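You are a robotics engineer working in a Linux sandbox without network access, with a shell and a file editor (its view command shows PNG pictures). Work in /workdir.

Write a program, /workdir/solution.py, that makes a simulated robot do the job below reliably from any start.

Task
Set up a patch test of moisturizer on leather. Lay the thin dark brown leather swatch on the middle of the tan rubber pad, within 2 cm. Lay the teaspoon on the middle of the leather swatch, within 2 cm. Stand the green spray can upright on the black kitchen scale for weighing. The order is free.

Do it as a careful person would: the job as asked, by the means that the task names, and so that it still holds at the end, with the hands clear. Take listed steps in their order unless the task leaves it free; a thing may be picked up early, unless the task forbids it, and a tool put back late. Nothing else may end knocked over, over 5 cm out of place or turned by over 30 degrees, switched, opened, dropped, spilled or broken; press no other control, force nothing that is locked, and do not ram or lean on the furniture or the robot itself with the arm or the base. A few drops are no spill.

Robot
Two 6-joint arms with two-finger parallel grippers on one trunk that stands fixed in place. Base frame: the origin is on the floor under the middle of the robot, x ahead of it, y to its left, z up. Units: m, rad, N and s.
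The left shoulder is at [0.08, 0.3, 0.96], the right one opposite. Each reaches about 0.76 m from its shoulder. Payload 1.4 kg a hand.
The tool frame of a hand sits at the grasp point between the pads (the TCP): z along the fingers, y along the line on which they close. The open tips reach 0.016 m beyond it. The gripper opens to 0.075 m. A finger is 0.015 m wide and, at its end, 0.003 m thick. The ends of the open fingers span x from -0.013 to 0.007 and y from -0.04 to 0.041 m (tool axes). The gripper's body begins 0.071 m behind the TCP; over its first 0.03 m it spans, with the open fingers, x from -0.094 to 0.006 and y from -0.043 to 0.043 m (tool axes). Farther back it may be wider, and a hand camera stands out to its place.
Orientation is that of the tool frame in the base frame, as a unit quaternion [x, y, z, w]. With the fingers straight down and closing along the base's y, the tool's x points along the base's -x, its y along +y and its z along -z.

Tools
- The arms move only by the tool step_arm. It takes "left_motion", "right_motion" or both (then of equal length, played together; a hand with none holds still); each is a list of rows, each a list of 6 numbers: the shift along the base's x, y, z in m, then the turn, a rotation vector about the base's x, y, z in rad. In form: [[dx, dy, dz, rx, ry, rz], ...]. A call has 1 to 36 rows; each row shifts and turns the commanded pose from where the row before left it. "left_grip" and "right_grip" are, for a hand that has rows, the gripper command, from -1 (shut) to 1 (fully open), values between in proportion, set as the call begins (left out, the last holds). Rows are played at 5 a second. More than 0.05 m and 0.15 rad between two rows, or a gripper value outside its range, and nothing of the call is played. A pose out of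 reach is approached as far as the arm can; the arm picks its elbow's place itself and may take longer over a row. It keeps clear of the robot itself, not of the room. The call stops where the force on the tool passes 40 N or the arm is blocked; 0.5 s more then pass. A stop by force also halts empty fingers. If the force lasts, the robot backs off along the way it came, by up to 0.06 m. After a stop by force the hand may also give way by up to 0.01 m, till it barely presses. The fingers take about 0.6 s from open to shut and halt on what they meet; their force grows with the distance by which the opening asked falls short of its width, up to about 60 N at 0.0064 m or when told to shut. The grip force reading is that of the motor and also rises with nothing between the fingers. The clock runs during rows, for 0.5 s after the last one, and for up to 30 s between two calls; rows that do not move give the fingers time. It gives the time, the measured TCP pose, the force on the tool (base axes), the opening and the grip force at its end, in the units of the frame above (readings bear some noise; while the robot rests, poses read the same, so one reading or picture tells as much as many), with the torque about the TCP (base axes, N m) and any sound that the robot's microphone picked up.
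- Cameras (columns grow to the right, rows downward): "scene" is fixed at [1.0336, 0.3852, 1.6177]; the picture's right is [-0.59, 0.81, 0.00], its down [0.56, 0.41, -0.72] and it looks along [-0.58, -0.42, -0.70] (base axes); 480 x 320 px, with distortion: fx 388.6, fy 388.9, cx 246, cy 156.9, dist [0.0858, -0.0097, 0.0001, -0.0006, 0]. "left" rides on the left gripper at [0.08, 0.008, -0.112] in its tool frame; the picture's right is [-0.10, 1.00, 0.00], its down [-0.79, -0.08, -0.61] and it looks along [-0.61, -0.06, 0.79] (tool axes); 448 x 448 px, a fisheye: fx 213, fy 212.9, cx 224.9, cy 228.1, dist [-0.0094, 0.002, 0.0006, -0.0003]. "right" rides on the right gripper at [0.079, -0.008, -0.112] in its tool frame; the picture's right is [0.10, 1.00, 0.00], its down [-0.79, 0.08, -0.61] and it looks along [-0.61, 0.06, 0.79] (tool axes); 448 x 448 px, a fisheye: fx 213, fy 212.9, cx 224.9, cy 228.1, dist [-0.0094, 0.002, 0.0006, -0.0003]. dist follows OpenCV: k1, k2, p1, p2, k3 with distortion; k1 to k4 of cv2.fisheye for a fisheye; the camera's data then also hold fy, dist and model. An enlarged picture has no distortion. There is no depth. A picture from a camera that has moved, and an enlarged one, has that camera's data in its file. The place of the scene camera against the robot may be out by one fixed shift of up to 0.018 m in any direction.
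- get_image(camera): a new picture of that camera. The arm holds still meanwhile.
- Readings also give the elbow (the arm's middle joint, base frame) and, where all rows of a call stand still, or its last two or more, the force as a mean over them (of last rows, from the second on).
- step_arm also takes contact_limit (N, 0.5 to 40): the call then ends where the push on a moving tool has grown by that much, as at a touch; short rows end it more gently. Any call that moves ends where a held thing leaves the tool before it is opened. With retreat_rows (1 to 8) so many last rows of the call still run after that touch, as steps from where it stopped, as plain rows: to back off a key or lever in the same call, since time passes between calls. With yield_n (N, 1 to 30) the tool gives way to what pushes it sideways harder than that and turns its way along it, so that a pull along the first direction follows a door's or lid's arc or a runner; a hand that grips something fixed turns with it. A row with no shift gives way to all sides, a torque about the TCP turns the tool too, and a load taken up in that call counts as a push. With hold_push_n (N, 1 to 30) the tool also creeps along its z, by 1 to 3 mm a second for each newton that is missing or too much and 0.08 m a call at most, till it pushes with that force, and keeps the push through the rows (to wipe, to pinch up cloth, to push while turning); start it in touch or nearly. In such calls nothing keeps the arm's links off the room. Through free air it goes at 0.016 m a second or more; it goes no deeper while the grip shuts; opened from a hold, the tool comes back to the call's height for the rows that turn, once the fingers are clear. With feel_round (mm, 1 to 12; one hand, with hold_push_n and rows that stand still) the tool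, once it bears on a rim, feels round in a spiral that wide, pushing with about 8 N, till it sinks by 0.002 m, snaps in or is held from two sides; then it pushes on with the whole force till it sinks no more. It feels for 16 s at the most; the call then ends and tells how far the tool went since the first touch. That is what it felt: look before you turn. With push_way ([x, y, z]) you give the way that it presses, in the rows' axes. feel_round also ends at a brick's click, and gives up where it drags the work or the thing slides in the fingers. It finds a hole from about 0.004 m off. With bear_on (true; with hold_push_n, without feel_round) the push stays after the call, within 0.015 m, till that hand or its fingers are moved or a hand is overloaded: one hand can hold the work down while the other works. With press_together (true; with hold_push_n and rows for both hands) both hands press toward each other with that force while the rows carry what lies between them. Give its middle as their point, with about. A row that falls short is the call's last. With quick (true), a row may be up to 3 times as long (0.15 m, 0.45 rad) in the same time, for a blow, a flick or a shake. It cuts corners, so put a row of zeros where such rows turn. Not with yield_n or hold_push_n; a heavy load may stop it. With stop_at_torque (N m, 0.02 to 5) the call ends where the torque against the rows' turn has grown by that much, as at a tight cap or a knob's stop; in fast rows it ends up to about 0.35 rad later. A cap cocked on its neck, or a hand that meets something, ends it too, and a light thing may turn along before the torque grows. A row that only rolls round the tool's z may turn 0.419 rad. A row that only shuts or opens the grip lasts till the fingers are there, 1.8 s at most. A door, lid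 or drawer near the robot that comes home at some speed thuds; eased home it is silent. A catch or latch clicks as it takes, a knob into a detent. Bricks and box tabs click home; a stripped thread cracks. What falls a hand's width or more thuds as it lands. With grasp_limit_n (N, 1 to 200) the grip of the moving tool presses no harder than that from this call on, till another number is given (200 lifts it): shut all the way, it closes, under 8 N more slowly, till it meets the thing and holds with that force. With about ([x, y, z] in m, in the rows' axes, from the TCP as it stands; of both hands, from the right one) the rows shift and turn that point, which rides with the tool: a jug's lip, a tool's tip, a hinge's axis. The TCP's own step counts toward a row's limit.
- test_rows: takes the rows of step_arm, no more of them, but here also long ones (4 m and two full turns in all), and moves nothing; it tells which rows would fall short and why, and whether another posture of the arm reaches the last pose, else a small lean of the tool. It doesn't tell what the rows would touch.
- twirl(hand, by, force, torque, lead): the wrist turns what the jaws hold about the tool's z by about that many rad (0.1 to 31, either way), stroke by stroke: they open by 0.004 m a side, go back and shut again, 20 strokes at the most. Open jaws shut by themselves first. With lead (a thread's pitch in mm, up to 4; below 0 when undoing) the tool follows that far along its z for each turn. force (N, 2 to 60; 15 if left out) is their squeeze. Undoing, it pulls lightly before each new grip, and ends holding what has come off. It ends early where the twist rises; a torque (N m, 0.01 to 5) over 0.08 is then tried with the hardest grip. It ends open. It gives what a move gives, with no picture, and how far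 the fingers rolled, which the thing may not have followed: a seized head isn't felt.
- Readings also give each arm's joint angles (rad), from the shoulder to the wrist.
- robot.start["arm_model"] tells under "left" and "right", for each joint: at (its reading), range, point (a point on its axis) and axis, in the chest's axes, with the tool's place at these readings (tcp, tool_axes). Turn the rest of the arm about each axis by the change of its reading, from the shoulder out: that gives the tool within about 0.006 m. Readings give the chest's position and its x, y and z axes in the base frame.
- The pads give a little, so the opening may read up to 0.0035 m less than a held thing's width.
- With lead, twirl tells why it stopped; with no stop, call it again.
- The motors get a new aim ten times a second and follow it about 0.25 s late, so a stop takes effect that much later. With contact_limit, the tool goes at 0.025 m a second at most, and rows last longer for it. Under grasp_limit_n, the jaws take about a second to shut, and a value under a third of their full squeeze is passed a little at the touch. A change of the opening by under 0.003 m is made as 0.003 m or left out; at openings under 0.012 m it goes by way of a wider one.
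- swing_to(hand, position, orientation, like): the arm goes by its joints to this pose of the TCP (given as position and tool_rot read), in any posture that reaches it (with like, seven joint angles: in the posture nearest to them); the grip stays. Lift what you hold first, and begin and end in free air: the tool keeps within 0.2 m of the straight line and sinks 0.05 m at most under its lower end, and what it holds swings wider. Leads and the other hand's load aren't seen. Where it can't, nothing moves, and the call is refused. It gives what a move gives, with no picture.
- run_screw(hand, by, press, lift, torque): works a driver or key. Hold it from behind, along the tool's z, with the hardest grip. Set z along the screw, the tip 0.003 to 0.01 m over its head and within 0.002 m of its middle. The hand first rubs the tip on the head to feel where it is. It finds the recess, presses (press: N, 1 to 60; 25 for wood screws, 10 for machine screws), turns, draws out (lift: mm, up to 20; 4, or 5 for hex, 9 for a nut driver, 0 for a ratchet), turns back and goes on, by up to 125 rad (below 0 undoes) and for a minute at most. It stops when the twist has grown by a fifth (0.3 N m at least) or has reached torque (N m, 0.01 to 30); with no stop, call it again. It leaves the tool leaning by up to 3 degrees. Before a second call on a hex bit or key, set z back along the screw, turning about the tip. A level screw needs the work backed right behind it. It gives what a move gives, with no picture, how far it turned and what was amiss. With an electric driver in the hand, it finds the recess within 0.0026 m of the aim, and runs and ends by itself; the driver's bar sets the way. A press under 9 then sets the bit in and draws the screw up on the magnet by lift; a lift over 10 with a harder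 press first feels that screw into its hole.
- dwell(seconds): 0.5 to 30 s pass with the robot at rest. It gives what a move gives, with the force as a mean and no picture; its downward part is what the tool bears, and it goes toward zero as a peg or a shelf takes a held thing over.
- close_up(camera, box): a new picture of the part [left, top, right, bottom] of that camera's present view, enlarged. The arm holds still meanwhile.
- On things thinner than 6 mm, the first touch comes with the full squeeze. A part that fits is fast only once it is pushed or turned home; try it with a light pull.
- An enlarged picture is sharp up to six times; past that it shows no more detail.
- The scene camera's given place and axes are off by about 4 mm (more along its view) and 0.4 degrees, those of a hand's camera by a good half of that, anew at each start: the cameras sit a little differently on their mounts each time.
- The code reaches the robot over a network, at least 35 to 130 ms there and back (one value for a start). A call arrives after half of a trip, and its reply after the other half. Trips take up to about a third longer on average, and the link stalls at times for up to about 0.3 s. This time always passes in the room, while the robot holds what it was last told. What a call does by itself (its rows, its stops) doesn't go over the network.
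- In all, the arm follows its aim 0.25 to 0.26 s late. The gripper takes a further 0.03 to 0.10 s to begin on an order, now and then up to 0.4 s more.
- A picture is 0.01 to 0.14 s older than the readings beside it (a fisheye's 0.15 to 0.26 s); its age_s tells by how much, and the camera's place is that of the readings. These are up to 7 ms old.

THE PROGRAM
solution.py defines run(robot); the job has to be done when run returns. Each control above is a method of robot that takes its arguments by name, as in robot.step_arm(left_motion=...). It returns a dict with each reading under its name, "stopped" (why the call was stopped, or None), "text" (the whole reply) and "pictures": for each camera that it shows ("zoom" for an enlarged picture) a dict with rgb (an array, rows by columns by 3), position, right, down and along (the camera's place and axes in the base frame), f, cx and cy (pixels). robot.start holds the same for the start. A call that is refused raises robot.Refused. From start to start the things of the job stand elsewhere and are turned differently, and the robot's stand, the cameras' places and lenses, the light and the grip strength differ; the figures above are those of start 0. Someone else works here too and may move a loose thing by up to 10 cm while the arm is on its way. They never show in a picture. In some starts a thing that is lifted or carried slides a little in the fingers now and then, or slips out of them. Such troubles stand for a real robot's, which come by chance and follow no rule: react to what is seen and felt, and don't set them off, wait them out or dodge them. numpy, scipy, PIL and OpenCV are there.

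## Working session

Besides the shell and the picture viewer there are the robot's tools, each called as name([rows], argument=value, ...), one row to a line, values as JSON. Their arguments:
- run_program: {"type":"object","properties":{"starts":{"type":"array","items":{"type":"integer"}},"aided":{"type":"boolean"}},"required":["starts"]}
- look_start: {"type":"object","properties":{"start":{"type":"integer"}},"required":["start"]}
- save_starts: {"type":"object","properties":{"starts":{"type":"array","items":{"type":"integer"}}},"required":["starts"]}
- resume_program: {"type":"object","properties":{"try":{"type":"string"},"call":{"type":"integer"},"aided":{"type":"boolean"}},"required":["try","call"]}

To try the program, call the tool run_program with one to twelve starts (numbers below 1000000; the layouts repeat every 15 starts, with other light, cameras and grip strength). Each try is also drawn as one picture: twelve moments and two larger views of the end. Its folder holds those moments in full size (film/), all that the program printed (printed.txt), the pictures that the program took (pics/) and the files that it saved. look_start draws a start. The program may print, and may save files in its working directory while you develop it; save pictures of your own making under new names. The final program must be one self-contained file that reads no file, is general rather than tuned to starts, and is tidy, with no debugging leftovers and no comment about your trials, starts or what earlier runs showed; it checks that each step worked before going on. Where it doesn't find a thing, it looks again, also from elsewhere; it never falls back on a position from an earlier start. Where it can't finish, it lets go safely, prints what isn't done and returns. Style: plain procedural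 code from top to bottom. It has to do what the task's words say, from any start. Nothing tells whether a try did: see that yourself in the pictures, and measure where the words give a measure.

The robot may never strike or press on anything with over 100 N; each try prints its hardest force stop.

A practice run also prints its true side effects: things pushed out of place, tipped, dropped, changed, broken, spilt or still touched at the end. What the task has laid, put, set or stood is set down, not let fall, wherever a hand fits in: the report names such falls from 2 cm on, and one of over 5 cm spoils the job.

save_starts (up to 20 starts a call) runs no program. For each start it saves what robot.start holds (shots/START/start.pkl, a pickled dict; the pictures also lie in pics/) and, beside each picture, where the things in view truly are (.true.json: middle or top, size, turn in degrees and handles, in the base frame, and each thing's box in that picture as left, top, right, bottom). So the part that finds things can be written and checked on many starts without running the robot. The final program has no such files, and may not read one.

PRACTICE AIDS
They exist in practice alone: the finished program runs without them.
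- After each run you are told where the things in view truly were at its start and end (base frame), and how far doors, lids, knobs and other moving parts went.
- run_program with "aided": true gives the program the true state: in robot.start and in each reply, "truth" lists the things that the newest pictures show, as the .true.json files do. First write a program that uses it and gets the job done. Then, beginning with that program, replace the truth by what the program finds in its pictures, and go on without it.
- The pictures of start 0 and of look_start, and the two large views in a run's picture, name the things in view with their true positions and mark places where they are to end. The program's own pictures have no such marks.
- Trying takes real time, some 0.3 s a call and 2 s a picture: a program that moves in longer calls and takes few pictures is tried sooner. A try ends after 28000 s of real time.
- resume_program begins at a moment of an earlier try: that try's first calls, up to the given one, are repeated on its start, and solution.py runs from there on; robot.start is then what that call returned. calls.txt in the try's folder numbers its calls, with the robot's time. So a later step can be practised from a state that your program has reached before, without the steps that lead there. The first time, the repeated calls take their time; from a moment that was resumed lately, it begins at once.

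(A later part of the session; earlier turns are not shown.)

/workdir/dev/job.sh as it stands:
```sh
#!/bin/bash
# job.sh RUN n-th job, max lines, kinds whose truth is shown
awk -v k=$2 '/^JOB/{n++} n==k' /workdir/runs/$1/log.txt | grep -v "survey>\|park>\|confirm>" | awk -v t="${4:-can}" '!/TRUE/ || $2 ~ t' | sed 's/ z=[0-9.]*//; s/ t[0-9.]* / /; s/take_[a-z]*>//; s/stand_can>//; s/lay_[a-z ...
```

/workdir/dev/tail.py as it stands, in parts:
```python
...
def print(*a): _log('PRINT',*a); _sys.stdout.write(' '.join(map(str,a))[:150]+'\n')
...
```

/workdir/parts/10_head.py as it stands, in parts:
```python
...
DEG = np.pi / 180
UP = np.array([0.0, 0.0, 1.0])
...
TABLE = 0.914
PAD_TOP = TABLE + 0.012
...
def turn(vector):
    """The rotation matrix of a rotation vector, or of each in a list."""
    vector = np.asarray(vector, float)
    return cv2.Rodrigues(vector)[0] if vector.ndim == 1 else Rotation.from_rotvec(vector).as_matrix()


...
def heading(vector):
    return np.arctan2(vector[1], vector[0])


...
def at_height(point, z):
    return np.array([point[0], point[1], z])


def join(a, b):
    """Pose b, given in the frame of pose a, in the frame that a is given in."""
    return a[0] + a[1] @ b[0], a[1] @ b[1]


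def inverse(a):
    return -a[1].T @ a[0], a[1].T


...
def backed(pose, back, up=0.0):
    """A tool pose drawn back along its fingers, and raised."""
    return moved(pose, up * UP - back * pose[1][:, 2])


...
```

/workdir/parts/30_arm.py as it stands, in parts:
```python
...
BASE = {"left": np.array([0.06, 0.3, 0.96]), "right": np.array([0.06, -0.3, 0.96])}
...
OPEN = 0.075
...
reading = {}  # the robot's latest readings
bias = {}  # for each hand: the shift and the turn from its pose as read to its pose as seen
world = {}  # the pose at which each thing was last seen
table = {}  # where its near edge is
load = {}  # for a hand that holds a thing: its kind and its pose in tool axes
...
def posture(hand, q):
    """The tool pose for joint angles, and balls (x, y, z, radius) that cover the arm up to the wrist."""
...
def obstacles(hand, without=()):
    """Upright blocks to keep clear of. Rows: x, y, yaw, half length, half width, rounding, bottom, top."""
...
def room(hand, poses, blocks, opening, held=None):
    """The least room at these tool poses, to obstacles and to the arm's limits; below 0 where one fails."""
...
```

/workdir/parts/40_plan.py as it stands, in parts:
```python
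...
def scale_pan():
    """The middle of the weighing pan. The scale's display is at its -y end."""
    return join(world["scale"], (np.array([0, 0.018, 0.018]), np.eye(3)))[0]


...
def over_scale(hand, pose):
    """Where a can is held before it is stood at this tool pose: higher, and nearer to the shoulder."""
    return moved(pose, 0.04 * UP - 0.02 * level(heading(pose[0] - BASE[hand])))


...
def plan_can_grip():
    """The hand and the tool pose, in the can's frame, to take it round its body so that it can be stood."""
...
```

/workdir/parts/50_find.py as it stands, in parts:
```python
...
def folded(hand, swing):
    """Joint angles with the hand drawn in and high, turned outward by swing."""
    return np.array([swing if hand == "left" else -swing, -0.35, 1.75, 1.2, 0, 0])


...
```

```bash
cd /workdir && cat parts/50_find.py
```

```text
# ---------------------------------------------------------------- finding things

# The share of a thing's outline that has to be seen, and the share at which no other place is tried.
ENOUGH = {"pad": 0.45, "scale": 0.45, "swatch": 0.45, "can": 0.55, "spoon": 0.45}
SURE = {"pad": 0.65, "scale": 0.7, "swatch": 0.8, "can": 0.72, "spoon": 0.8}
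SLABS = ("pad", "scale")
FLAT = ("swatch", *SLABS)
NEARBY = (0.008, 0.008, 0.008, 0, 0, 0.06)
HAND_ERROR = np.array([0.013, 0.013, 0.008, 0.04, 0.04, 0.04])
latest = {}  # each camera's latest whole picture, as it came
missed = []  # poses at which the spoon seemed to lie, but could not be taken


def placed(camera, picture):
    """A hand's picture with the camera where the tool is taken to be."""
    if camera == "scene":
        return picture
    twist, place = bias[camera][1], np.array(reading[camera + "_position"])
    return dict(picture, position=tool(camera)[0] + twist @ (picture["position"] - place),
                **{axis: twist @ picture[axis] for axis in ("right", "down", "along")})


def look(robot, camera, white=None):
    reply = robot.get_image(camera=camera)
    latest[camera] = develop(placed(camera, reply["pictures"][camera]), white)
    return latest[camera]


def close_view(robot, camera, kind, pose, margin=0.03):
    """An enlarged picture of a thing; None where that place is out of the camera's sight."""
    whole = latest[camera]
    pixels = project(whole, SHAPE[kind] @ pose[1].T + pose[0])
    if in_picture(whole, pixels).mean() < 0.4:
        return None
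    if camera != "scene":
        return whole
    border = margin * whole["f"] / np.linalg.norm(pose[0] - whole["position"])
    corners = np.clip([pixels.min(0) - border, pixels.max(0) + border], 0, whole["rgb"].shape[1::-1])
    reply = robot.close_up(camera=camera, box=[int(v) for v in corners.ravel()])
    return develop(reply["pictures"]["zoom"], whole["white"])


def ground_under(place, kinds):
    """The height of the table, or of the first of these flat things that lies at a place."""
    for kind in kinds:
        if kind in world and world[kind][0][2] < TABLE + 0.03 and outside(kind, place) < 0:
            return world[kind][0][2] + SHAPE[kind][:, 2].max()
    return TABLE


def surface(kind, pose):
    """The height of a resting thing's own origin; the mean of both levels where the swatch lies across an edge."""
    if kind == "can":
        middle = pose[0] + 0.09 * lying(pose) * pose[1][:, 2]
        return ground_under(middle, FLAT) + CAN_RADIUS * lying(pose)
    if kind != "swatch":
        return TABLE
    if raised(pose) and ("pot" not in world or apart(pose[0], world["pot"][0]) < (0.035 if kind in fallen else 0.11)):
        return POT_TOP
    z = ground_under(pose[0], SLABS)
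    return z + 0.008 * (z == TABLE and "pad" in world and overlap(kind, pose, "pad") > 0.003)


def spoon_resting(pose, eye):
    """The spoon's pose with the end of its handle and its bowl each slid onto the ground, along lines from an eye."""
    feet = []
    for x in (-0.058, 0.046):
        foot = pose[0] + x * pose[1][:, 0]
        slid = [foot + (foot - eye) * (z - foot[2]) / (foot - eye)[2] for z in (PAD_TOP, TABLE)]
        z = ground_under(np.mean(slid, 0), FLAT)
        feet.append(foot + (foot - eye) * (z - foot[2]) / (foot - eye)[2])
    along = (feet[1] - feet[0]) / np.linalg.norm(feet[1] - feet[0])
    return np.mean(feet, 0) + 0.006 * along, turn(np.cross(pose[1][:, 0], along)) @ pose[1]


def settled(kind, pose):
    """The pose in which a thing would come to rest from this one."""
    if kind == "can" and lying(pose):
        axes = pointing(heading(pose[1][:, 2]), 0)
    else:
        axes = turn(heading(pose[1][:, 0]) * UP)
    if kind == "spoon":
        return spoon_resting((pose[0], axes), pose[0] + 10 * UP)
    return at_height(pose[0], surface(kind, (pose[0], axes))), axes


def resting(view, kind, pose):
    """A fitted pose slid along the line of sight onto what the thing rests on."""
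    if kind == "spoon":
        return spoon_resting(pose, view["position"])
    ray = pose[0] + pose[1] @ SHAPE[kind].mean(0) - view["position"]
    return moved(pose, ray * (surface(kind, pose) - pose[0][2]) / ray[2])


def face_scale(view, pose):
    """The scale's pose turned so that its display is at the -y end."""
    strip = np.array([[(x, y, 0.018) for x in np.linspace(-0.025, 0.025, 15) for y in (-0.09, -0.085, -0.08)]])
    poses = [pose, (pose[0], turn(np.pi * UP) @ pose[1])]
    tones = [sample(view["tone"], project(view, strip @ axes.T + place))[0] for place, axes in poses]
    return poses[int(np.argmax([np.mean(tone[:, 0] - 4 * tone[:, 1]) for tone in tones]))]


def fits_both_ways(view, kind, guess, spread):
    """A list of fits: one from the guess, and where a thing's two ends may be mistaken for each other, one turned round."""
    found = [fit(view, kind, guess, spread)]
    if kind in ("swatch", "spoon") or kind == "can" and lying(guess):
        place, axes = found[0][0]
        found.append(fit(view, kind, (place + 0.21 * (kind == "can") * axes[:, 2], turn(np.pi * UP) @ axes), spread))
    return found


def times_missed(spoon):
    """How often the spoon could not be taken at about this pose."""
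    return sum(apart(spoon[0], place) < 0.02 and spoon[1][:, 0] @ axes[:, 0] > 0.9 for place, axes in missed)


def measure(robot, camera, kind, guess):
    """A resting thing's pose from a close view near the guess, and the share of its outline seen."""
    view = close_view(robot, camera, kind, guess)
    if view is None:
        return guess, 0.0
    spread, found = NEARBY if camera == "scene" else (0.006, 0.006, 0.001, 0, 0, 0.06), []
    if kind == "spoon":
        guess, spread = resting(view, kind, guess), np.add(spread, (0, 0, 0, 0.12, 0.12, 0))
    for fitted, share in fits_both_ways(view, kind, guess, spread):
        pose = resting(view, kind, fitted)
        if kind == "swatch":
            share *= leathery(view, fitted)
        if kind == "spoon":
            share -= 0.2 * min(times_missed(pose), 2)
        if kind == "scale":  # the grippers are just as black
            pose, share = face_scale(view, pose), min(share, in_plain_sight(view, kind, pose))
        found.append((pose, share))
    return max(found, key=lambda pair: pair[1])


def spoon_guesses(robot, camera):
    """Rough poses of the spoon: from round where it last was, from the whole picture, and from enlarged parts of that."""
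    last = [world["spoon"][0]] if "spoon" in world else []
    parts = [world["pad"][0]] if "pad" in world else []
    parts += [np.array([table["edge"] + x, y, TABLE]) for x in (0.08, 0.24) for y in (0.3, 0.5, 0.1, -0.1)]
    for place in last + [None] + parts if camera == "scene" else [None]:
        view = latest[camera] if place is None else close_view(robot, camera, "pad", (place, np.eye(3)), 0.04)
        found = candidates(view, "spoon", TABLE + 0.004, table["edge"], 5 if place is None else 2) if view else []
        yield from (pose for score, pose in found if score > max(0.3 * found[0][0], 0.03))


def guesses(view, kind):
    """Rough poses of a thing from a whole picture, the likeliest first."""
    found = candidates(view, kind, PAD_TOP if kind == "swatch" else TABLE, table["edge"], 10)
    if kind == "scale":
        found = [(score * in_plain_sight(view, kind, pose), pose) for score, pose in found]
    found = sorted(found, key=lambda pair: -pair[0])[:3 if kind in SLABS else 2]
    if kind == "swatch":
        found += candidates(view, kind, POT_TOP, table["edge"], 2)
    if kind == "can":
        found += candidates(view, kind, TABLE, table["edge"], 3, upright=True)
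    else:
        score, (place, axes) = found[0]
        angles = (90,) if kind in SLABS else (30, 60, 90, 120, 150)
        found += [(score, (place, turn(angle * DEG * UP) @ axes)) for angle in angles]
    ranked = []
    for score, pose in found:
        if score > 0.25 * max(pair[0] for pair in found):
            upright = kind == "can" and not lying(pose)
            loose = 0.025 if upright else 0.018 if kind in SLABS else 0.007
            pose, share = fit(view, kind, pose, (loose, loose, 0.005, 0, 0, 0 if upright else 0.06))
            ranked.append((score ** 0.5 * share + (upright or raised(pose)), pose))
            if upright:  # with its foot hidden, it stands nearer than it seems
                ranked.append((1, moved(pose, 0.06 * level(heading(view["position"] - pose[0])))))
    return [pose for worth, pose in sorted(ranked, key=lambda pair: -pair[0])]


def find(robot, camera, kind):
    """A thing's pose by a camera's latest picture: where it last was, else anywhere. None where it is not seen."""
    pose, share = measure(robot, camera, kind, settled(kind, world[kind])) if kind in world else (None, 0.0)
    if share >= SURE[kind]:
        return pose
    to_beat = max(share + 0.1, 0.62 if kind == "spoon" else 0)
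    for guess in spoon_guesses(robot, camera) if kind == "spoon" else guesses(latest[camera], kind):
        if kind == "can" and lying(guess) and share > 0.4 and not lying(pose):
            break  # the upper part of a standing can looks much like a lying one
        other = measure(robot, camera, kind, guess)
        if apart(other[0][0], guess[0]) > 0.015:
            other = measure(robot, camera, kind, other[0])
        if other[1] > to_beat:
            pose, share = other
            to_beat = share
        if share >= SURE[kind]:
            break
    doubted = kind == "spoon" and camera == "scene" and missed
    return pose if share >= (SURE if doubted else ENOUGH)[kind] else None


def note(kind, pose):
    world[kind] = pose
    if kind == "swatch" and raised(pose) and kind not in fallen:
        world["pot"] = (at_height(pose[0], TABLE), np.eye(3))


def survey(robot):
    """Note where the scene camera sees the things that no hand holds. Gives those that it does not see."""
    view, unseen = look(robot, "scene"), []
    table.setdefault("edge", table_edge(view))
    for kind in SHAPE:
        if kind not in [held[0] for held in load.values()]:
            pose = find(robot, "scene", kind)
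            if pose is None:
                unseen.append(kind)
            else:
                note(kind, pose)
    return unseen


def confirm(robot, kind):
    """Raise a setback where a thing is seen to have left its place."""
    pose, share = measure(robot, "scene", kind, world[kind])
    if share < SURE[kind]:
        look(robot, "scene")
        pose = find(robot, "scene", kind)
    if pose is not None and apart(pose[0], world[kind][0]) > (0.016 if kind == "scale" else 0.008):
        note(kind, pose)
        raise Setback(f"the {kind} has been moved")


def correct_hand(hand, change):
    """The hand's camera sees the things moved by this change: the tool is truly moved the other way."""
    now = tool(hand)
    true = join(inverse(change), now)
    bias[hand] = (bias[hand][0] + true[0] - now[0], true[1] @ now[1].T @ bias[hand][1])


def landmarks(view, hand, without=None):
    """The known things at rest that a hand's picture should show."""
    held = load[hand][0] if hand in load else None
    return {kind: pose for kind, pose in world.items() if kind in SHAPE and kind not in (held, without)
            and in_picture(view, project(view, SHAPE[kind] @ pose[1].T + pose[0])).mean() > 0.3}


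def orient_hand(robot, hand, without=None):
    """Correct where the tool is taken to be, by whatever known things its camera sees."""
    view = look(robot, hand)
    things = landmarks(view, hand, without)
    if things:
        change, shares = fit_together(view, things, view["position"], HAND_ERROR)
        if max(shares.values()) > 0.5:
            correct_hand(hand, change)


def locate_hand(robot, hand, kind, loose=1.0):
    """Correct where the tool is taken to be: by all that its camera sees, then by the thing that it is to work on.

    Later looks from closer by are less loose. They show little of the table, and the hand shades the thing.
    """
    view = look(robot, hand, latest[hand]["white"] if loose < 1 else None)
    things = landmarks(view, hand)
    if kind not in things:
        raise Setback(f"the {kind} is out of the {hand} hand's sight")
    change, shares = fit_together(view, things, view["position"], loose * HAND_ERROR)
    seen, share = fit(view, kind, join(change, world[kind]), (0.003, 0.003, 0.002, 0.004, 0.004, 0.01))
    if kind == "spoon" and share < SURE[kind]:
        propped, better = fit(view, kind, seen, (0.004, 0.004, 0.003, 0.06, 0.06, 0.07))
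        if better > max(share + 0.12, 0.6):
            seen, share, world[kind] = propped, better, join(inverse(change), propped)
    if max(share, shares[kind]) < (0.3 if kind == "swatch" else ENOUGH[kind]) * (1 + loose) / 2:
        if kind == "spoon":
            missed.append(world[kind])
        raise Setback(f"the {hand} hand does not see the {kind} where it should be")
    correct_hand(hand, join(seen, inverse(world[kind])))


def between_fingers(hand, seen_from):
    """How far along the tool's y the latest picture, taken at that tool pose, shows the middle between the fingers."""
    view, shifts = latest[hand], np.linspace(-0.005, 0.005, 41)

    def brightness(y):
        points = np.array([[(-0.005, y + shift, z) for z in np.linspace(-0.008, 0.012, 12)] for shift in shifts])
        return sample(view["tone"], project(view, points @ seen_from[1].T + seen_from[0]))[..., 0].mean(1)

    steps = [brightness(side * (gap(hand) / 2 - 0.001)) - brightness(side * (gap(hand) / 2 + 0.001)) for side in (1, -1)]
    edges = [shifts[step.argmax()] for step in steps if step.max() > 0.2]
    return np.mean(edges) if len(edges) == 2 and np.ptp(edges) < 0.003 else 0.0


def see_load(robot, hand, camera, spread):
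    """Measure how the held thing sits in the hand."""
    kind, in_hand = load[hand]
    guess = join(tool(hand), in_hand)
    view = close_view(robot, camera, kind, guess, 0.04) if camera == "scene" else look(robot, hand)
    if view is not None:
        change, shares = fit_together(view, {kind: guess}, tool(hand)[0], spread)
        if shares[kind] >= ENOUGH[kind]:
            load[hand] = (kind, join(inverse(tool(hand)), join(change, guess)))


def hidden(hand, q, places):
    """The share of these places on the table that an arm in this posture hides from the scene camera."""
    eye, balls = latest["scene"]["position"], arm_balls(hand, q, OPEN)
    rays = places.reshape(-1, 3) - eye
    rays /= np.linalg.norm(rays, axis=1, keepdims=True)
    beside = np.linalg.norm(np.cross(rays[:, None], balls[:, :3] - eye), axis=-1) - balls[:, 3]
    return (beside.min(1) < 0.01).mean()


def in_plain_sight(view, kind, pose):
    """The share of a flat thing at this pose that the arms do not now hide from a camera."""
    if view.get("model") == "fisheye":
        return 1.0
    places = pose[0] + np.sqrt(np.linspace(0.1, 0.9, 5))[:, None, None] * (SHAPE[kind] @ pose[1].T)
    return max(1 - sum(hidden(hand, present_joints(hand), places) for hand in BASE), 0.0)


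def folded(hand, swing):
    """Joint angles with the hand drawn in and high, turned outward by swing."""
    return np.array([swing if hand == "left" else -swing, -0.35, 1.75, 1.2, 0, 0])


def craned(hand, swing):
    """Joint angles with the hand's camera high up and looking inward, the arm turned outward by swing."""
    side = 1 if hand == "left" else -1
    return np.array([side * swing, -0.1, 1.05, 1.3, 0, side * 1.85])


def park(robot, hand):
    """Fold an arm away, where it hides least."""
    blocks, work_area = obstacles(hand), grid(TABLE, 0.04)[5:18, 5:31]

    def cost(q):
        return hidden(hand, q, work_area) + 0.01 * abs(q[0]) + (clearance(arm_balls(hand, q, OPEN), blocks) < 0.05)

    goal = min((folded(hand, swing) for swing in (0.2, 0.5, 0.8, 1.1, 1.4, -0.2)), key=cost)
    if np.abs(present_joints(hand) - goal).max() > 0.15:
        travel(robot, hand, posture(hand, goal)[0], within=0.03)
    bias[hand] = (bias[hand][0], np.eye(3))


def lookouts(kind):
    """Hands and tool poses from which to look for a thing."""
    if kind != "spoon":
        stances = [(craned, -0.35), (craned, 0.2), (folded, -0.4)]
        return [(hand, posture(hand, stance(hand, swing))[0]) for stance, swing in stances for hand in BASE]
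    poses, places = [], [world[kind][0]] if kind in world else []
    places += [np.array([table["edge"] + x, y, TABLE]) for y in (0.3, 0.5, 0.1, -0.1) for x in (0.08, 0.22)]
    for place in places:
        hand = min(BASE, key=lambda h: apart(BASE[h], place))
        yaw = heading(place - BASE[hand])
        over = at_height(place - 0.04 * level(yaw), TABLE + 0.13)
        views = [(over, pointing(yaw, pitch * DEG)) for pitch in (60, 50, 40)]
        poses += [(hand, pose) for pose in views if room(hand, [pose], obstacles(hand), OPEN) > 0.015][:1]
    return poses


def search(robot, kind):
    """Look for a thing with the hands' cameras, until it is seen clearly from nearby. Tells whether it was found."""
    best, best_worth = None, 0.0
    for hand, lookout in lookouts(kind):
        try:
            travel(robot, hand, lookout, opening=OPEN, within=0.03)
        except Setback:
            continue
        orient_hand(robot, hand, kind)
        eye = look(robot, hand)["position"]
        pose = find(robot, hand, kind)
        worth = measure(robot, hand, kind, pose)[1] - max(apart(pose[0], eye) - 0.5, 0) if pose else 0.0
        if worth > best_worth:
            best, best_worth = pose, worth
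        park(robot, hand)
        if best_worth >= SURE[kind]:
            break
    if best is not None:
        note(kind, best)
    return best is not None
```

```bash
cd /workdir && dev/job.sh 046_start532 3 70 can 170; echo ......; dev/job.sh 046_start532 6 70 can 170; cat dev/tail.py
```

```text
JOB can {'pad': '[532 -57 914]', 'scale': '[811 -187 914]', 'swatch': '[533 -56 926]', 'pot': '[593 -251 914]', 'can': '[597 -407 914]', 'spoon': '[547 166 914]'}
c145 travel r n10 d=[218 -55 -29] p=[498 -385 1057] F=[0.5, 0.5, -0.6] gap=0.075/0.0 
  fit#308 hand locate_hand scale=0.39 can=0.80 at [367 -388 1011] d=[-11 -19 19] rot=[-2.6  1.5  2.8]
  fit#309 hand locate_hand can=0.72 at [586 -419 930] d=[0 0 1] rot=[ 0. -0.  0.]
c147 move r n4 d=[35 -21 -8] p=[541 -396 1027] F=[-5.8, 1.3, -0.7] gap=0.075/0.0 
c148 move r n2 d=[1 -0 5] p=[543 -397 1032] F=[-3.0, 1.0, 1.0] gap=0.075/0.1 
  fit#310 hand locate_hand scale=0.31 can=0.83 at [426 -377 971] d=[4 2 2] rot=[ 0.1  1.1 -0.2]
  fit#311 hand locate_hand can=0.70 at [600 -405 913] d=[0 -0 1] rot=[-0.  0. -0.]
c150 move r n2 d=[15 0 0] p=[552 -400 1033] F=[-4.1, 0.4, -0.8] gap=0.075/0.0 
c151 move r n6 d=[45 -7 -1] p=[597 -406 1034] F=[-2.2, -0.9, 0.1] gap=0.075/0.1 
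  fit#312 hand locate_hand scale=0.45 can=0.80 at [475 -384 969] d=[-1 6 -1] rot=[-0.1  0.3  0.5]
  fit#313 hand locate_hand can=0.71 at [595 -400 913] d=[-0 0 0] rot=[-0.1 -0.   0. ]
c153 move r n2 d=[-1 7 -3] p=[599 -408 1033] F=[1.5, -0.7, 2.0] gap=0.075/0.0 
c154 grip r n7 d=[0 0 0] p=[599 -408 1033] F=[-0.33, -0.36, 0.81] gap=0.0498/60.4 
    TRUE can [0.612, -0.428, 1.01] 142.0 1 [0.914, 1.106]
c155 move r n4 d=[0 0 40] p=[595 -407 1036] F=[-0.1, 1.0, -5.3] gap=0.0498/60.2 
    TRUE can [0.605, -0.426, 1.011] 142.0 5 [0.913, 1.11]
c156 move r n4 d=[4 -1 38] p=[599 -408 1065] F=[0.3, 0.0, -4.2] gap=0.0498/60.4 
    TRUE can [0.61, -0.428, 1.039] 142.0 2 [0.942, 1.136]
c157 move r n2 d=[0 -0 9] p=[600 -408 1075] F=[1.0, -0.2, -4.1] gap=0.0498/60.0 
    TRUE can [0.613, -0.428, 1.049] 142.0 1 [0.953, 1.145]
PRINT no way to stand the can on the scale
c158 move r n3 d=[0 0 20] p=[602 -409 1096] F=[1.4, -0.5, -4.8] gap=0.0498/60.3 
    TRUE can [0.616, -0.429, 1.07] 142.0 1 [0.974, 1.166]
  fit#314 zoom find>measure>fits_both_ways pad=1.00 at [522 -72 900] d=[-9 -15 -14] rot=[ 0.  0. -0.]
FOUND scene pad ('[532 -57 914]', 80)
  fit#315 zoom find>measure>fits_both_ways scale=0.98 at [805 -209 897] d=[-6 -22 -17] rot=[0. 0. 0.]
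FOUND scene scale ('[811 -187 914]', 0)
  fit#316 zoom find>measure>fits_both_ways swatch=0.99 at [528 -65 918] d=[-5 -9 -8] rot=[ 0.   0.  -0.2]
  fit#317 zoom find>measure>fits_both_ways swatch=0.94 at [528 -65 918] d=[-0 -0 -0] rot=[ 0.   0.  -0.2]
FOUND scene swatch ('[533 -56 926]', -1)
  fit#318 zoom find>measure>fits_both_ways spoon=0.99 at [546 163 916] d=[-1 -3 2] rot=[ 1.1  0.6 -0.9]
  fit#319 zoom find>measure>fits_both_ways spoon=0.53 at [552 161 913] d=[6 -2 -3] rot=[ 17.1 -10.9  -1.7]
FOUND scene spoon ('[544 161 914]', 1)
PRINT no way to stand the can on the scale
c164 move r n3 d=[0 0 20] p=[603 -409 1117] F=[0.4, -0.1, -5.3] gap=0.0498/60.6 
    TRUE can [0.617, -0.429, 1.091] 142.0 1 [0.995, 1.187]
c165 travel r n4 d=[-4 1 -44] p=[597 -408 1078] F=[4.5, -1.9, -1.1] gap=0.0498/60.1 
    TRUE can [0.61, -0.427, 1.052] 142.0 1 [0.956, 1.148]
    TRUE can [0.611, -0.427, 1.052] 142.0 1 [0.956, 1.148]
  fit#320 zoom find>measure>fits_both_ways pad=1.00 at [522 -72 900] d=[-10 -15 -14] rot=[ 0.  0. -0.]
FOUND scene pad ('[532 -57 914]', 80)
  fit#321 zoom find>measure>fits_both_ways scale=0.98 at [805 -209 897] d=[-6 -22 -17] rot=[ 0.  0. -0.]
FOUND scene scale ('[811 -187 914]', 0)
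  fit#322 zoom find>measure>fits_both_ways swatch=1.00 at [527 -66 917] d=[-6 -10 -9] rot=[0.  0.  0.1]
  fit#323 zoom find>measure>fits_both_ways swatch=0.93 at [526 -67 916] d=[-1 -2 -1] rot=[ 0.   0.  -0.4]
FOUND scene swatch ('[533 -56 926]', -1)
  fit#324 zoom find>measure>fits_both_ways spoon=1.00 at [545 160 913] d=[1 -1 -1] rot=[ 0.4 -0.7  0.6]
  fit#325 zoom find>measure>fits_both_ways spoon=0.52 at [550 158 910] d=[5 -2 -3] rot=[ 15.7 -12.1  -2.6]
FOUND scene spoon ('[545 161 914]', 1)
PRINT no way to stand the can on the scale
c171 move r n3 d=[0 0 20] p=[597 -408 1092] F=[-1.3, 1.0, -5.0] gap=0.0498/60.0 
    TRUE can [0.61, -0.427, 1.066] 142.0 1 [0.97, 1.162]
c172 travel r n2 d=[2 -0 -19] p=[598 -407 1086] F=[4.2, -1.7, -1.0] gap=0.0498/59.8 
    TRUE can [0.612, -0.427, 1.06] 142.0 1 [0.964, 1.156]
  fit#326 zoom find>measure>fits_both_ways pad=1.00 at [522 -72 900] d=[-10 -16 -14] rot=[0. 0. 0.]
FOUND scene pad ('[532 -57 914]', 80)
  fit#327 zoom find>measure>fits_both_ways scale=0.98 at [805 -208 897] d=[-6 -22 -17] rot=[ 0.   0.  -0.1]
FOUND scene scale ('[811 -187 914]', 0)
  fit#328 zoom find>measure>fits_both_ways swatch=1.00 at [528 -65 918] d=[-5 -9 -8] rot=[ 0.   0.  -0.2]
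  fit#329 zoom find>measure>fits_both_ways swatch=0.93 at [527 -66 917] d=[-1 -1 -1] rot=[ 0.   0.  -0.3]
FOUND scene swatch ('[533 -56 926]', -1)
  fit#330 zoom find>measure>fits_both_ways spoon=0.99 at [544 161 914] d=[-1 0 -0] rot=[ 0.7  0.3 -0.3]
  fit#331 zoom find>measure>fits_both_ways spoon=0.57 at [547 161 912] d=[3 0 -2] rot=[ 21.4 -10.6  -2.5]
FOUND scene spoon ('[544 161 914]', 0)
PRINT no way to stand the can on the scale
c178 move r n3 d=[0 0 20] p=[599 -407 1096] F=[2.3, -0.1, -4.0] gap=0.0498/60.3 
    TRUE can [0.612, -0.427, 1.07] 142.0 1 [0.974, 1.166]
c179 travel r n3 d=[0 -1 -23] p=[598 -407 1082] F=[3.4, -0.8, 0.2] gap=0.0498/60.1 
    TRUE can [0.611, -0.427, 1.057] 142.0 1 [0.961, 1.153]
......
JOB can {'pad': '[532 -57 914]', 'scale': '[811 -187 914]', 'swatch': '[533 -56 926]', 'pot': '[593 -251 914]', 'can': '[605 -408 914]', 'spoon': '[544 161 914]'}
c266 travel r n11 d=[224 -59 -4] p=[507 -388 1061] F=[0.2, -0.1, 2.7] gap=0.075/0.1 
c267 travel>move r n2 d=[0 -0 -9] p=[507 -389 1053] F=[0.2, -0.7, 2.5] gap=0.075/0.1 
  fit#375 hand locate_hand scale=0.37 can=0.75 at [385 -376 984] d=[-11 -3 11] rot=[-2.7  3.8 -0.7]
  fit#376 hand locate_hand can=0.60 at [589 -416 914] d=[-0 0 0] rot=[ 0.  -0.1 -0. ]
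c269 move r n4 d=[38 -9 -17] p=[550 -397 1027] F=[-7.3, 1.8, -1.2] gap=0.075/0.0 
c270 move r n2 d=[2 -0 5] p=[551 -398 1031] F=[-3.5, 0.3, -0.8] gap=0.075/0.0 
  fit#377 hand locate_hand scale=0.43 can=0.82 at [440 -383 948] d=[1 -0 -3] rot=[0.1 0.3 0.3]
  fit#378 hand locate_hand can=0.69 at [606 -408 909] d=[1 -0 -1] rot=[-0. -0.  0.]
c272 move r n2 d=[11 -2 -3] p=[561 -400 1034] F=[-4.0, 0.2, -1.0] gap=0.075/0.0 
c273 move r n6 d=[44 -8 -2] p=[604 -409 1032] F=[-5.4, 1.1, -1.0] gap=0.075/0.1 
  fit#379 hand locate_hand scale=0.40 can=0.77 at [496 -394 952] d=[3 -0 -1] rot=[-0.6  0.6  0.2]
  fit#380 hand locate_hand can=0.64 at [609 -408 913] d=[1 0 1] rot=[ 0.1 -0.1  0. ]
c275 move r n2 d=[5 2 -1] p=[606 -408 1032] F=[-4.1, 0.7, -0.1] gap=0.075/0.0 
c276 grip r n7 d=[0 0 0] p=[606 -408 1033] F=[-4.27, 0.62, 0.0] gap=0.0501/59.8 
    TRUE can [0.621, -0.428, 1.01] 147.0 2 [0.914, 1.107]
c277 move r n4 d=[0 0 40] p=[606 -408 1035] F=[0.1, -0.4, -5.8] gap=0.0501/59.9 
    TRUE can [0.618, -0.427, 1.011] 147.0 5 [0.913, 1.11]
c278 move r n4 d=[-0 -0 38] p=[606 -407 1064] F=[-0.5, 0.1, -4.9] gap=0.0501/59.9 
    TRUE can [0.62, -0.426, 1.039] 147.0 3 [0.942, 1.136]
c279 move r n2 d=[-0 -1 9] p=[607 -409 1075] F=[1.6, -0.6, -2.4] gap=0.0501/59.4 
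    TRUE can [0.623, -0.427, 1.05] 147.0 2 [0.953, 1.146]
c280 travel r n36 d=[145 236 16] p=[751 -171 1107] F=[2.9, 0.4, -1.2] gap=0.0501/59.7 
    TRUE can [0.768, -0.194, 1.08] 161.0 3 [0.983, 1.178]
c281 travel r n1 d=[0 0 0] p=[752 -173 1107] F=[-4.31, -1.19, -2.55] gap=0.0501/59.8 
  fit#382 hand see_load can=0.72 at [748 -170 1104] d=[-4 3 -3] rot=[-0.2 -5.1  0. ]
  fit#383 zoom see_load can=0.00 at [752 -173 1107] d=[0 0 0] rot=[0. 0. 0.]
PRINT the can has shifted in the fingers
c285 move r n3 d=[0 0 20] p=[752 -174 1126] F=[-7.7, -2.9, -3.3] gap=0.0501/58.9 
    TRUE can [0.765, -0.192, 1.095] 161.0 3 [0.997, 1.192]
    TRUE can [0.765, -0.192, 1.094] 161.0 3 [0.997, 1.192]
  fit#384 zoom find>measure>fits_both_ways pad=1.00 at [522 -72 900] d=[-10 -15 -14] rot=[0. 0. 0.]
FOUND scene pad ('[532 -57 914]', 80)
  fit#385 zoom find>measure>fits_both_ways scale=0.91 at [805 -208 897] d=[-6 -22 -17] rot=[0. 0. 0.]
FOUND scene scale ('[811 -187 914]', 0)
  fit#386 zoom find>measure>fits_both_ways swatch=0.99 at [527 -66 917] d=[-6 -10 -9] rot=[0.  0.  0.3]
  fit#387 zoom find>measure>fits_both_ways swatch=0.90 at [527 -66 917] d=[-0 -0 -0] rot=[ 0.   0.  -0.8]
FOUND scene swatch ('[533 -56 926]', -1)
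  fit#388 zoom find>measure>fits_both_ways spoon=0.99 at [545 160 913] d=[1 -1 -1] rot=[ 0.1 -1.3  1.1]
  fit#389 zoom find>measure>fits_both_ways spoon=0.52 at [549 159 910] d=[4 -1 -2] rot=[ 17.6 -10.4  -2.8]
FOUND scene spoon ('[546 161 914]', 1)
PRINT no way to stand the can on the scale
c291 move r n3 d=[0 0 20] p=[752 -174 1126] F=[-4.3, -1.0, -2.6] gap=0.0501/59.4  right hand out of reach, approached as far as the arm can: row 1 (row 1: the arm is stre
c292 travel r n35 d=[-147 -234 -53] p=[601 -405 1076] F=[-0.5, 0.1, -0.5] gap=0.0501/59.9 
    TRUE can [0.616, -0.421, 1.052] 147.0 1 [0.956, 1.148]
  fit#390 zoom find>measure>fits_both_ways pad=1.00 at [522 -72 900] d=[-10 -15 -14] rot=[ 0.  0. -0.]
FOUND scene pad ('[532 -57 914]', 80)
  fit#391 zoom find>measure>fits_both_ways scale=0.98 at [805 -209 897] d=[-6 -22 -17] rot=[ 0.  0. -0.]
FOUND scene scale ('[811 -187 914]', 0)
  fit#392 zoom find>measure>fits_both_ways swatch=1.00 at [528 -64 919] d=[-5 -8 -7] rot=[ 0.   0.  -0.4]
  fit#393 zoom find>measure>fits_both_ways swatch=0.93 at [528 -64 919] d=[-0 -0 -1] rot=[ 0.   0.  -0.3]
FOUND scene swatch ('[533 -56 926]', -1)
  fit#394 zoom find>measure>fits_both_ways spoon=1.00 at [544 161 914] d=[-2 0 -0] rot=[ 1.   0.4 -0.4]
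  fit#395 zoom find>measure>fits_both_ways spoon=0.67 at [549 160 911] d=[4 -1 -3] rot=[26.  -9.8 -2.6]
FOUND scene spoon ('[544 161 914]', 0)
PRINT no way to stand the can on the scale
c298 move r n3 d=[0 0 20] p=[603 -405 1086] F=[-1.5, 1.0, -4.7] gap=0.0501/59.2 
    TRUE can [0.617, -0.422, 1.061] 147.0 2 [0.965, 1.158]
c299 travel r n2 d=[3 -3 -13] p=[604 -407 1088] F=[1.2, 0.3, 2.2] gap=0.0501/60.2 
    TRUE can [0.621, -0.423, 1.064] 147.0 1 [0.968, 1.161]
    TRUE can [0.621, -0.423, 1.064] 147.0 1 [0.967, 1.16]
  fit#396 zoom find>measure>fits_both_ways pad=1.00 at [522 -72 900] d=[-10 -15 -14] rot=[0. 0. 0.]
FOUND scene pad ('[532 -57 914]', 80)
  fit#397 zoom find>measure>fits_both_ways scale=0.98 at [805 -208 897] d=[-6 -22 -17] rot=[0. 0. 0.]
FOUND scene scale ('[811 -187 914]', 0)
  fit#398 zoom find>measure>fits_both_ways swatch=1.00 at [527 -66 918] d=[-6 -10 -8] rot=[0.  0.  0.3]
  fit#399 zoom find>measure>fits_both_ways swatch=0.93 at [527 -67 917] d=[-1 -1 -1] rot=[ 0.   0.  -0.3]
FOUND scene swatch ('[533 -56 926]', -1)
  fit#400 zoom find>measure>fits_both_ways spoon=0.98 at [544 161 914] d=[-0 -0 -0] rot=[ 0.5  0.2 -0.2]
  fit#401 zoom find>measure>fits_both_ways spoon=0.69 at [552 158 909] d=[8 -3 -5] rot=[ 26.5 -13.5   3.1]

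# ---- development logging ----
import sys as _sys, pickle as _pickle, traceback as _tb
_LOG=open('log.txt','w'); _FITS=[]; _T={}
_NAME={'pad':'silicone swatch pad','swatch':'dry leather swatch','can':'aloe moisturizer spray','scale':'kitchen scale pan','spoon':'teaspoon','pot':'cotton bud pot'}
def _log(*a): _LOG.write(' '.join(str(x) for x in a)+'\n'); _LOG.flush()
def _mm(v): return '['+' '.join(f'{x*1e3:.0f}' for x in v)+']'
def _who():
    n=[f.name for f in _tb.extract_stack()[:-2] if not f.name.startswith(('_','<')) and f.name not in('run','play','fit','dropping','do_step','bring','carry')]
    return '>'.join(n[-3:])
_fit0=fit_together
def fit_together(view,things,pivot,spread):
    c,s=_fit0(view,things,pivot,spread); cam={'fisheye':'hand','radial':'scene',None:'zoom'}[view.get('model')]
    if cam!='scene':
        p=c[0]+c[1]@pivot
        _log(f'  fit#{len(_FITS)} {cam} {_who()}',*[f'{k}={q:.2f}' for k,q in s.items()],f'at {_mm(p)} d={_mm(p-pivot)} rot={np.round(turn_between(np.eye(3),c[1])/DEG,1)}')
        _FITS.append(dict(view={k:v for k,v in view.items() if k!='tone'},things=dict(things),pivot=pivot,spread=spread,change=c,shares=s,who=_who()))
    return c,s
_bf0=between_fingers
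def between_fingers(h,p):
    r=_bf0(h,p); _log('  between',round(r*1e3,1)); return r
class _R:
    def __init__(s,r):
        s._r=r; s.start=dict(r.start); s.Refused=r.Refused; s.n=0
        if 'scene' not in s.start.get('pictures',{}): s.start['pictures']=r.get_image(camera='scene')['pictures']
        s.rng=np.random.default_rng(int(s.start['pictures']['scene']['rgb'].sum())+_CFG.get('seed',0)); s.drop=list(_CFG.get('drop',()))
    def dropping(s,f,k):
        h=[h for h in BASE if h+'_motion' in k][0]
        if h in load and load[h][0]=='can' and 'topple' in s.drop and _who().endswith('travel'):
            s.drop.remove('topple'); a=heading(tool(h)[1][:,2])+s.rng.uniform(-1.2,1.2); w=np.cross(UP,level(a))*0.12; _log('TOPPLE',a)
            f(**{h+'_motion':[[*map(float,level(a)*0.012-0.004*UP),*map(float,w)]]*3}); f(**{h+'_motion':[[0]*6]*4,h+'_grip':1})
            f(**{h+'_motion':[[*map(float,-level(a)*0.01+0.025*UP),0,0,0]]*4})
            r=f(**{h+'_motion':[[0]*6]*4,h+'_grip':-1}); r['stopped']='test drop'; return r
        if h in load and load[h][0] in s.drop and _who().endswith('travel') and len(k[h+'_motion'])>6:
            kind=load[h][0]; s.drop.remove(kind); rows=k[h+'_motion']; n=1+int(s.rng.uniform(*_CFG.get('when',(0,1)))*(len(rows)-4))
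            f(**{h+'_motion':rows[:n]}); _log('DROP',kind,n,len(rows))
            f(**{h+'_motion':rows[n:n+2],h+'_grip':2*(gap(h)+{'can':0.004,'swatch':0.07,'spoon':0.008}[kind])/OPEN-1})
            r=f(**{h+'_motion':[[0]*6]*4,h+'_grip':-1}); r['stopped']='test drop'; return r
        return f(**k)
    def __getattr__(s,n):
        f=getattr(s._r,n)
        def _g(**k):
            r=s.dropping(f,k) if n=='step_arm' else f(**k); s.n+=1
            if n=='step_arm':
                for h in BASE:
                    if h+'_motion' in k:
                        m=np.array(k[h+'_motion']); ex=[l for l in r['text'].split('\n') if not l.startswith(('left_','right_','chest','clock')) and 'allow a turn' not in l]
                        _log(f"c{s.n} t{r['clock']} {_who()} {h[0]} n{len(m)} d={_mm(m.sum(0)[:3])} p={_mm(np.array(r[h+'_position'])+bias[h][0])} z={r[h+'_position'][2]:.4f} F={r.get(h+'_mean force',r[h+'_wrist_force'])} gap={r[h+'_finger_gap']}/{r[h+'_finger_force']}",r['stopped'] or '',*ex)
            for t in r.get('truth') or []:
                for kk,nn in _NAME.items():
                    if t['name']==nn:
                        v=(t.get('centre',t.get('top')),t.get('yaw'),t.get('tilt'),t.get('foot_top_z'))
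                        if _T.get(kk)!=v: _T[kk]=v; _log('    TRUE',kk,*v)
            return r
        return _g
_begin0=begin
def begin(robot):
    _begin0(robot)
    if 'pot' in _CFG: world['pot']=(np.array([*_CFG['pot'],TABLE]),np.eye(3))
_find0=find
def find(robot,camera,kind):
    p=_find0(robot,camera,kind)
    if 'confirm' not in _who(): _log('FOUND',camera,kind,p and (_mm(p[0]),round(heading(p[1][:,0])/DEG)))
    if camera=='scene' and kind in _CFG.get('blind',()): _CFG['blind'].remove(kind); return None
    return p
_run0=run
_job0=do_step
class _End(BaseException): pass
def do_step(robot,kind):
    _log('JOB',kind,{k:_mm(v[0]) for k,v in world.items()})
    if kind in _CFG.get('stop',()): raise _End()
    _job0(robot,kind)
def print(*a): _log('PRINT',*a); _sys.stdout.write(' '.join(map(str,a))[:150]+'\n')
def run(robot):
    for k in _CFG.get('skip',()): PLACE.pop(k)
    try: _run0(_R(robot))
    except _End: pass
    except Exception:
        _log(_tb.format_exc()); _sys.stdout.write(_tb.format_exc()[-300:])
    finally:
        _log('bias',{h:(_mm(b[0])) for h,b in bias.items()})
        _pickle.dump(_FITS,open('fits.pkl','wb'))
```

```bash
cd /workdir && grep -n "^bias" runs/046_start532/log.txt; for r in $(ls -d runs/*_start* | tail -150); do s=${r##*start}; l=$((s%15)); if [ -f $r/log.txt ] && { [ $l = 7 ] || [ $l = 8 ]; }; then echo $r $l $(grep -m1 "^JOB can" $r/log.txt | cut -c1-170) $(grep "^bias" $r/log.txt); fi; done; ls dev | head -100
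```

```text
1102:bias {'left': '[-19 19 -2]', 'right': '[-18 4 -6]'}
runs/021_start68 8 JOB can {'pad': '[558 44 914]', 'scale': '[833 -175 914]', 'swatch': '[554 43 926]', 'pot': '[610 -162 914]', 'can': '[571 -374 914]', 'spoon': '[608 308 914]'} bias {'left': '[-9 14 4]', 'right': '[3 8 -8]'}
runs/023_start82 7 bias {'left': '[0 0 0]', 'right': '[-14 -3 -9]'}
runs/023_start83 8 bias {'left': '[8 -3 1]', 'right': '[0 0 0]'}
runs/025_start97 7 bias {'left': '[0 0 0]', 'right': '[0 0 0]'}
runs/025_start98 8 bias {'left': '[-5 15 3]', 'right': '[0 0 0]'}
runs/026_start97 7 bias {'left': '[0 0 0]', 'right': '[8 19 -4]'}
runs/029_start307 7 JOB can {'pad': '[549 -72 914]', 'scale': '[830 -213 914]', 'swatch': '[549 -71 926]', 'pot': '[609 -272 914]', 'can': '[612 -430 914]', 'spoon': '[562 148 914]'} bias {'left': '[-6 3 -5]', 'right': '[9 -1 -9]'}
runs/029_start308 8 JOB can {'pad': '[548 39 914]', 'scale': '[818 -183 914]', 'swatch': '[549 36 926]', 'pot': '[598 -168 914]', 'can': '[556 -382 914]', 'spoon': '[601 303 914]'} bias {'left': '[-12 5 -0]', 'right': '[-13 -3 -13]'}
runs/029_start322 7 JOB can {'pad': '[533 -79 914]', 'scale': '[817 -215 914]', 'swatch': '[536 -75 926]', 'pot': '[596 -280 914]', 'can': '[600 -439 914]', 'spoon': '[545 142 914]'} bias {'left': '[-20 -3 -5]', 'right': '[-8 -9 -8]'}
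runs/035_start532 7 bias {'left': '[0 0 0]', 'right': '[0 0 0]'}
runs/036_start532 7 JOB can {'pad': '[532 -57 914]', 'scale': '[811 -187 914]', 'swatch': '[534 -52 926]', 'pot': '[594 -253 914]', 'can': '[597 -406 914]', 'spoon': '[544 161 914]'} bias {'left': '[0 0 0]', 'right': '[-17 19 -16]'}
runs/037_start532 7 JOB can {'pad': '[532 -57 914]', 'scale': '[811 -187 914]', 'swatch': '[534 -52 926]', 'pot': '[594 -253 914]', 'can': '[597 -406 914]', 'spoon': '[544 161 914]'} bias {'left': '[-19 19 -4]', 'right': '[-18 19 -18]'}
runs/038_start532 7 bias {'left': '[0 0 0]', 'right': '[0 0 0]'}
runs/039_start532 7 bias {'left': '[0 0 0]', 'right': '[0 0 0]'}
runs/040_start532 7 bias {'left': '[-20 20 -3]', 'right': '[0 0 0]'}
runs/041_start607 7 JOB can {'pad': '[562 -74 914]', 'scale': '[843 -210 914]', 'swatch': '[565 -69 926]', 'pot': '[621 -275 914]', 'can': '[623 -435 914]', 'spoon': '[575 147 914]'} bias {'left': '[0 0 0]', 'right': '[10 -5 -6]'}
runs/041_start608 8 JOB can {'pad': '[562 49 914]', 'scale': '[833 -171 914]', 'swatch': '[562 50 926]', 'pot': '[613 -158 914]', 'can': '[573 -370 914]', 'spoon': '[611 307 914]'} bias {'left': '[-1 17 0]', 'right': '[-0 8 -15]'}
runs/044_start532 7 bias {'left': '[-14 18 -5]', 'right': '[0 0 0]'}
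runs/044_start608 8 bias {'left': '[-7 20 -4]', 'right': '[0 0 0]'}
runs/045_start532 7 bias {'left': '[-30 23 2]', 'right': '[-27 11 2]'}
runs/045_start608 8 bias {'left': '[-5 15 -4]', 'right': '[5 -4 13]'}
runs/046_start532 7 JOB can {'pad': '[532 -57 914]', 'scale': '[811 -187 914]', 'swatch': '[533 -56 926]', 'pot': '[593 -251 914]', 'can': '[597 -407 914]', 'spoon': '[547 166 914]'} bias {'left': '[-19 19 -2]', 'right': '[-18 4 -6]'}
runs/046_start608 8 JOB can {'pad': '[562 50 914]', 'scale': '[840 -168 914]', 'swatch': '[557 43 926]', 'pot': '[615 -159 914]', 'can': '[582 -374 914]', 'spoon': '[616 325 914]'} bias {'left': '[-1 15 1]', 'right': '[6 4 -14]'}
build.sh
cam.py
can_views.pkl
ed.py
exp_drag.py
final_v1.py
final_v2.py
fits.py
job.sh
jobs.sh
kin.py
lg.sh
m.png
m0.png
m1.png
main_collect.py
mont.py
mot.py
pinch.py
spD.pkl
spfits.pkl
spoon_neg.pkl
spset.py
swO.pkl
swset.pkl
t1.py
t10.py
t11.py
t12.py
t13.py
t14.py
t15.py
t16.py
t17.py
t18.py
t2.py
t22.py
t23.py
t24.py
t25.py
t26.py
t27.py
t28.py
t29.py
t3.py
t30.py
t31.py
t32.py
t33.py
t34.py
t35.py
t36.py
t37.py
t38.py
t39.py
t4.py
t40.py
t41.py
t42.py
t43.py
t44.py
t45.py
t46.py
t47.py
t48.py
t5.py
t6.py
t7.py
t8.py
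t9.py
tab.py
tail.py
tones.pkl
```

```bash
cd /workdir && cat > dev/t49.py <<'E'
# feasibility of standing the can on the far scale under random biases
import sys, glob, time, numpy as np
g={}; exec(''.join(open(f).read() for f in sorted(glob.glob('/workdir/parts/*.py'))),g); globals().update(g)
L={7:dict(pad=(549,-75),scale=(829,-209),pot=(610,-272),can=(613,-429),spoon=(562,148)),
   8:dict(pad=(561,40),scale=(833,-180),pot=(612,-166),can=(572,-379),spoon=(611,303))}
def setup(l,shift=(0,0,0),twist=(0,0,0)):
    world.clear(); load.clear(); table['edge']=0.45
    for k,p in L[l].items(): world[k]=(np.array([p[0]/1e3,p[1]/1e3,TABLE]),np.eye(3))
    world['swatch']=(at_height(world['pad'][0],PAD_TOP),np.eye(3))
    for h in BASE:
        bias[h]=(np.zeros(3),np.eye(3)); p=posture(h,folded(h,0.5))[0]
        reading[h+'_position']=p[0]; reading[h+'_tool_rot']=Rotation.from_matrix(p[1]).as_quat(); reading[h+'_joint angles']=[0]*7; reading[h+'_finger_gap']=0.075
    bias['right']=(np.array(shift,float),turn(np.array(twist,float)*DEG))
if __name__=='__main__' and len(sys.argv)==1:
  for l in (7,8):
    setup(l); hand,hold=plan_can_grip(); pitch=np.degrees(-np.arcsin(hold[1][2,2])); print('layout',l,hand,'pitch',pitch)
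    for sh,tw,tilt in [((0,0,-0.01),(0,0,0),0),((0,0,-0.016),(0,4,0),0),((0,0,-0.016),(0,-4,0),0),((0,0,-0.016),(0,-4,0),-5),((0,0,-0.016),(0,-4,0),5)]:
        setup(l,sh,tw); ih=join((np.zeros(3),turn([0,tilt*DEG,0])),inverse(hold)); blocks=obstacles(hand,('can','scale')); print(sh,tw,tilt)
        for dy in np.arange(-0.048,0.049,0.016):
            row=[]
            for dx in np.arange(-0.064,0.001,0.008):
                foot=scale_pan()+[dx,dy,0]; b=-1
                for yaw in heading(foot-BASE[hand])+np.arange(-30,31,7.5)*DEG:
                    pose=join((foot,turn((yaw-heading(ih[1][2]))*UP)),inverse(ih))
                    b=max(b,room(hand,[pose,over_scale(hand,pose),backed(pose,0.06,0.02)],blocks,OPEN))
                row.append(b)
            print('  dy %3.0f'%(dy*1e3),' '.join('   .' if b==-1 else '%4.0f'%(b*1e3) for b in row))
E
python3 dev/t49.py
```

```text
layout 7 right pitch -3.508354649267438e-15
(0, 0, -0.01) (0, 0, 0) 0
  dy -48   31   34   23   27   11    7  -22    .    .
  dy -32   35   35   34   28   23    2    .    .    .
  dy -16   35   35   35   34   24   14    .    .    .
  dy   0   34   35   35   35   24    7    .    .    .
  dy  16   32   35   35   35   27    4    .    .    .
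  dy  32   31   34   35   35   24    .    .    .    .
  dy  48   31   35   35   35   11    .    .    .    .
(0, 0, -0.016) (0, 4, 0) 0
  dy -48   31   34   35   27   24   13   -6    .    .
  dy -32   35   35   34   35   23   22    5    .    .
  dy -16   35   35   35   35   35   15    6    .    .
  dy   0   34   35   35   35   35   25    4    .    .
  dy  16   32   35   35   35   35   18    .    .    .
  dy  32   31   34   35   35   35   14    .    .    .
  dy  48   31   35   35   35   32   -2    .    .    .
(0, 0, -0.016) (0, -4, 0) 0
  dy -48   31   19   22   10  -12    .    .    .    .
  dy -32   31   31   19   20   -0    .    .    .    .
  dy -16   32   35   31   13    3    .    .    .    .
  dy   0   31   35   35   23    1    .    .    .    .
  dy  16   31   34   35   16    .    .    .    .    .
  dy  32   30   34   35   13    .    .    .    .    .
  dy  48   31   35   30   -7    .    .    .    .    .
(0, 0, -0.016) (0, -4, 0) -5
  dy -48   17    4    4   -2    .    .    .    .    .
  dy -32   24   15   -0    .    .    .    .    .    .
  dy -16   25   21   12    .    .    .    .    .    .
  dy   0   37   24    4    .    .    .    .    .    .
  dy  16   34   24   -3    .    .    .    .    .    .
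  dy  32   36   20    .    .    .    .    .    .    .
  dy  48   37    8    .    .    .    .    .    .    .
(0, 0, -0.016) (0, -4, 0) 5
  dy -48   25   25   25   25   11    7  -15    .    .
  dy -32   25   25   25   25   23    5    .    .    .
  dy -16   25   25   25   25   25   16    .    .    .
  dy   0   25   25   25   25   25    8    .    .    .
  dy  16   25   25   25   25   25    5    .    .    .
  dy  32   25   25   25   25   25    .    .    .    .
  dy  48   25   25   25   25   13    .    .    .    .
layout 8 right pitch -3.508354649267438e-15
(0, 0, -0.01) (0, 0, 0) 0
  dy -48   35   35   35   35   32    8    .    .    .
  dy -32   35   35   35   33   23  -11    .    .    .
  dy -16   33   35   24   24   11    .    .    .    .
  dy   0   22   25   15   13   -0    .    .    .    .
  dy  16   11   16    7   -6    .    .    .    .    .
  dy  32    2    8   -4  -25    .    .    .    .    .
  dy  48   11   -0   -1   -5    .    .    .    .    .
(0, 0, -0.016) (0, 4, 0) 0
  dy -48   35   35   35   35   35   22    .    .    .
  dy -32   35   35   35   35   23   14    .    .    .
  dy -16   35   35   35   29   13    4    .    .    .
  dy   0   35   25   28   20    0   -5    .    .    .
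  dy  16   26   16   16    9  -11    .    .    .    .
  dy  32   15    8    4   -2  -38    .    .    .    .
  dy  48   11   15   -1  -23    .    .    .    .    .
(0, 0, -0.016) (0, -4, 0) 0
  dy -48   35   35   31   21    .    .    .    .    .
  dy -32   35   31   23   13    .    .    .    .    .
  dy -16   32   20   14    4    .    .    .    .    .
  dy   0   21   10    2    .    .    .    .    .    .
  dy  16   11    1  -15    .    .    .    .    .    .
  dy  32    2   -6  -40    .    .    .    .    .    .
  dy  48   -3  -23    .    .    .    .    .    .    .
(0, 0, -0.016) (0, -4, 0) -5
  dy -48   39   28    6    .    .    .    .    .    .
  dy -32   30   16    .    .    .    .    .    .    .
  dy -16   18    5    .    .    .    .    .    .    .
  dy   0    7   -3    .    .    .    .    .    .    .
  dy  16  -10    .    .    .    .    .    .    .    .
  dy  32  -22    .    .    .    .    .    .    .    .
  dy  48    .    .    .    .    .    .    .    .    .
(0, 0, -0.016) (0, -4, 0) 5
  dy -48   25   25   25   25   25    9    .    .    .
  dy -32   25   25   25   25   23   -5    .    .    .
  dy -16   25   25   25   25   12    .    .    .    .
  dy   0   25   25   17   15    1    .    .    .    .
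  dy  16   14   17    6    2  -11    .    .    .    .
  dy  32    4   11   -5  -22    .    .    .    .    .
  dy  48   13   -1   -1  -35    .    .    .    .    .
```

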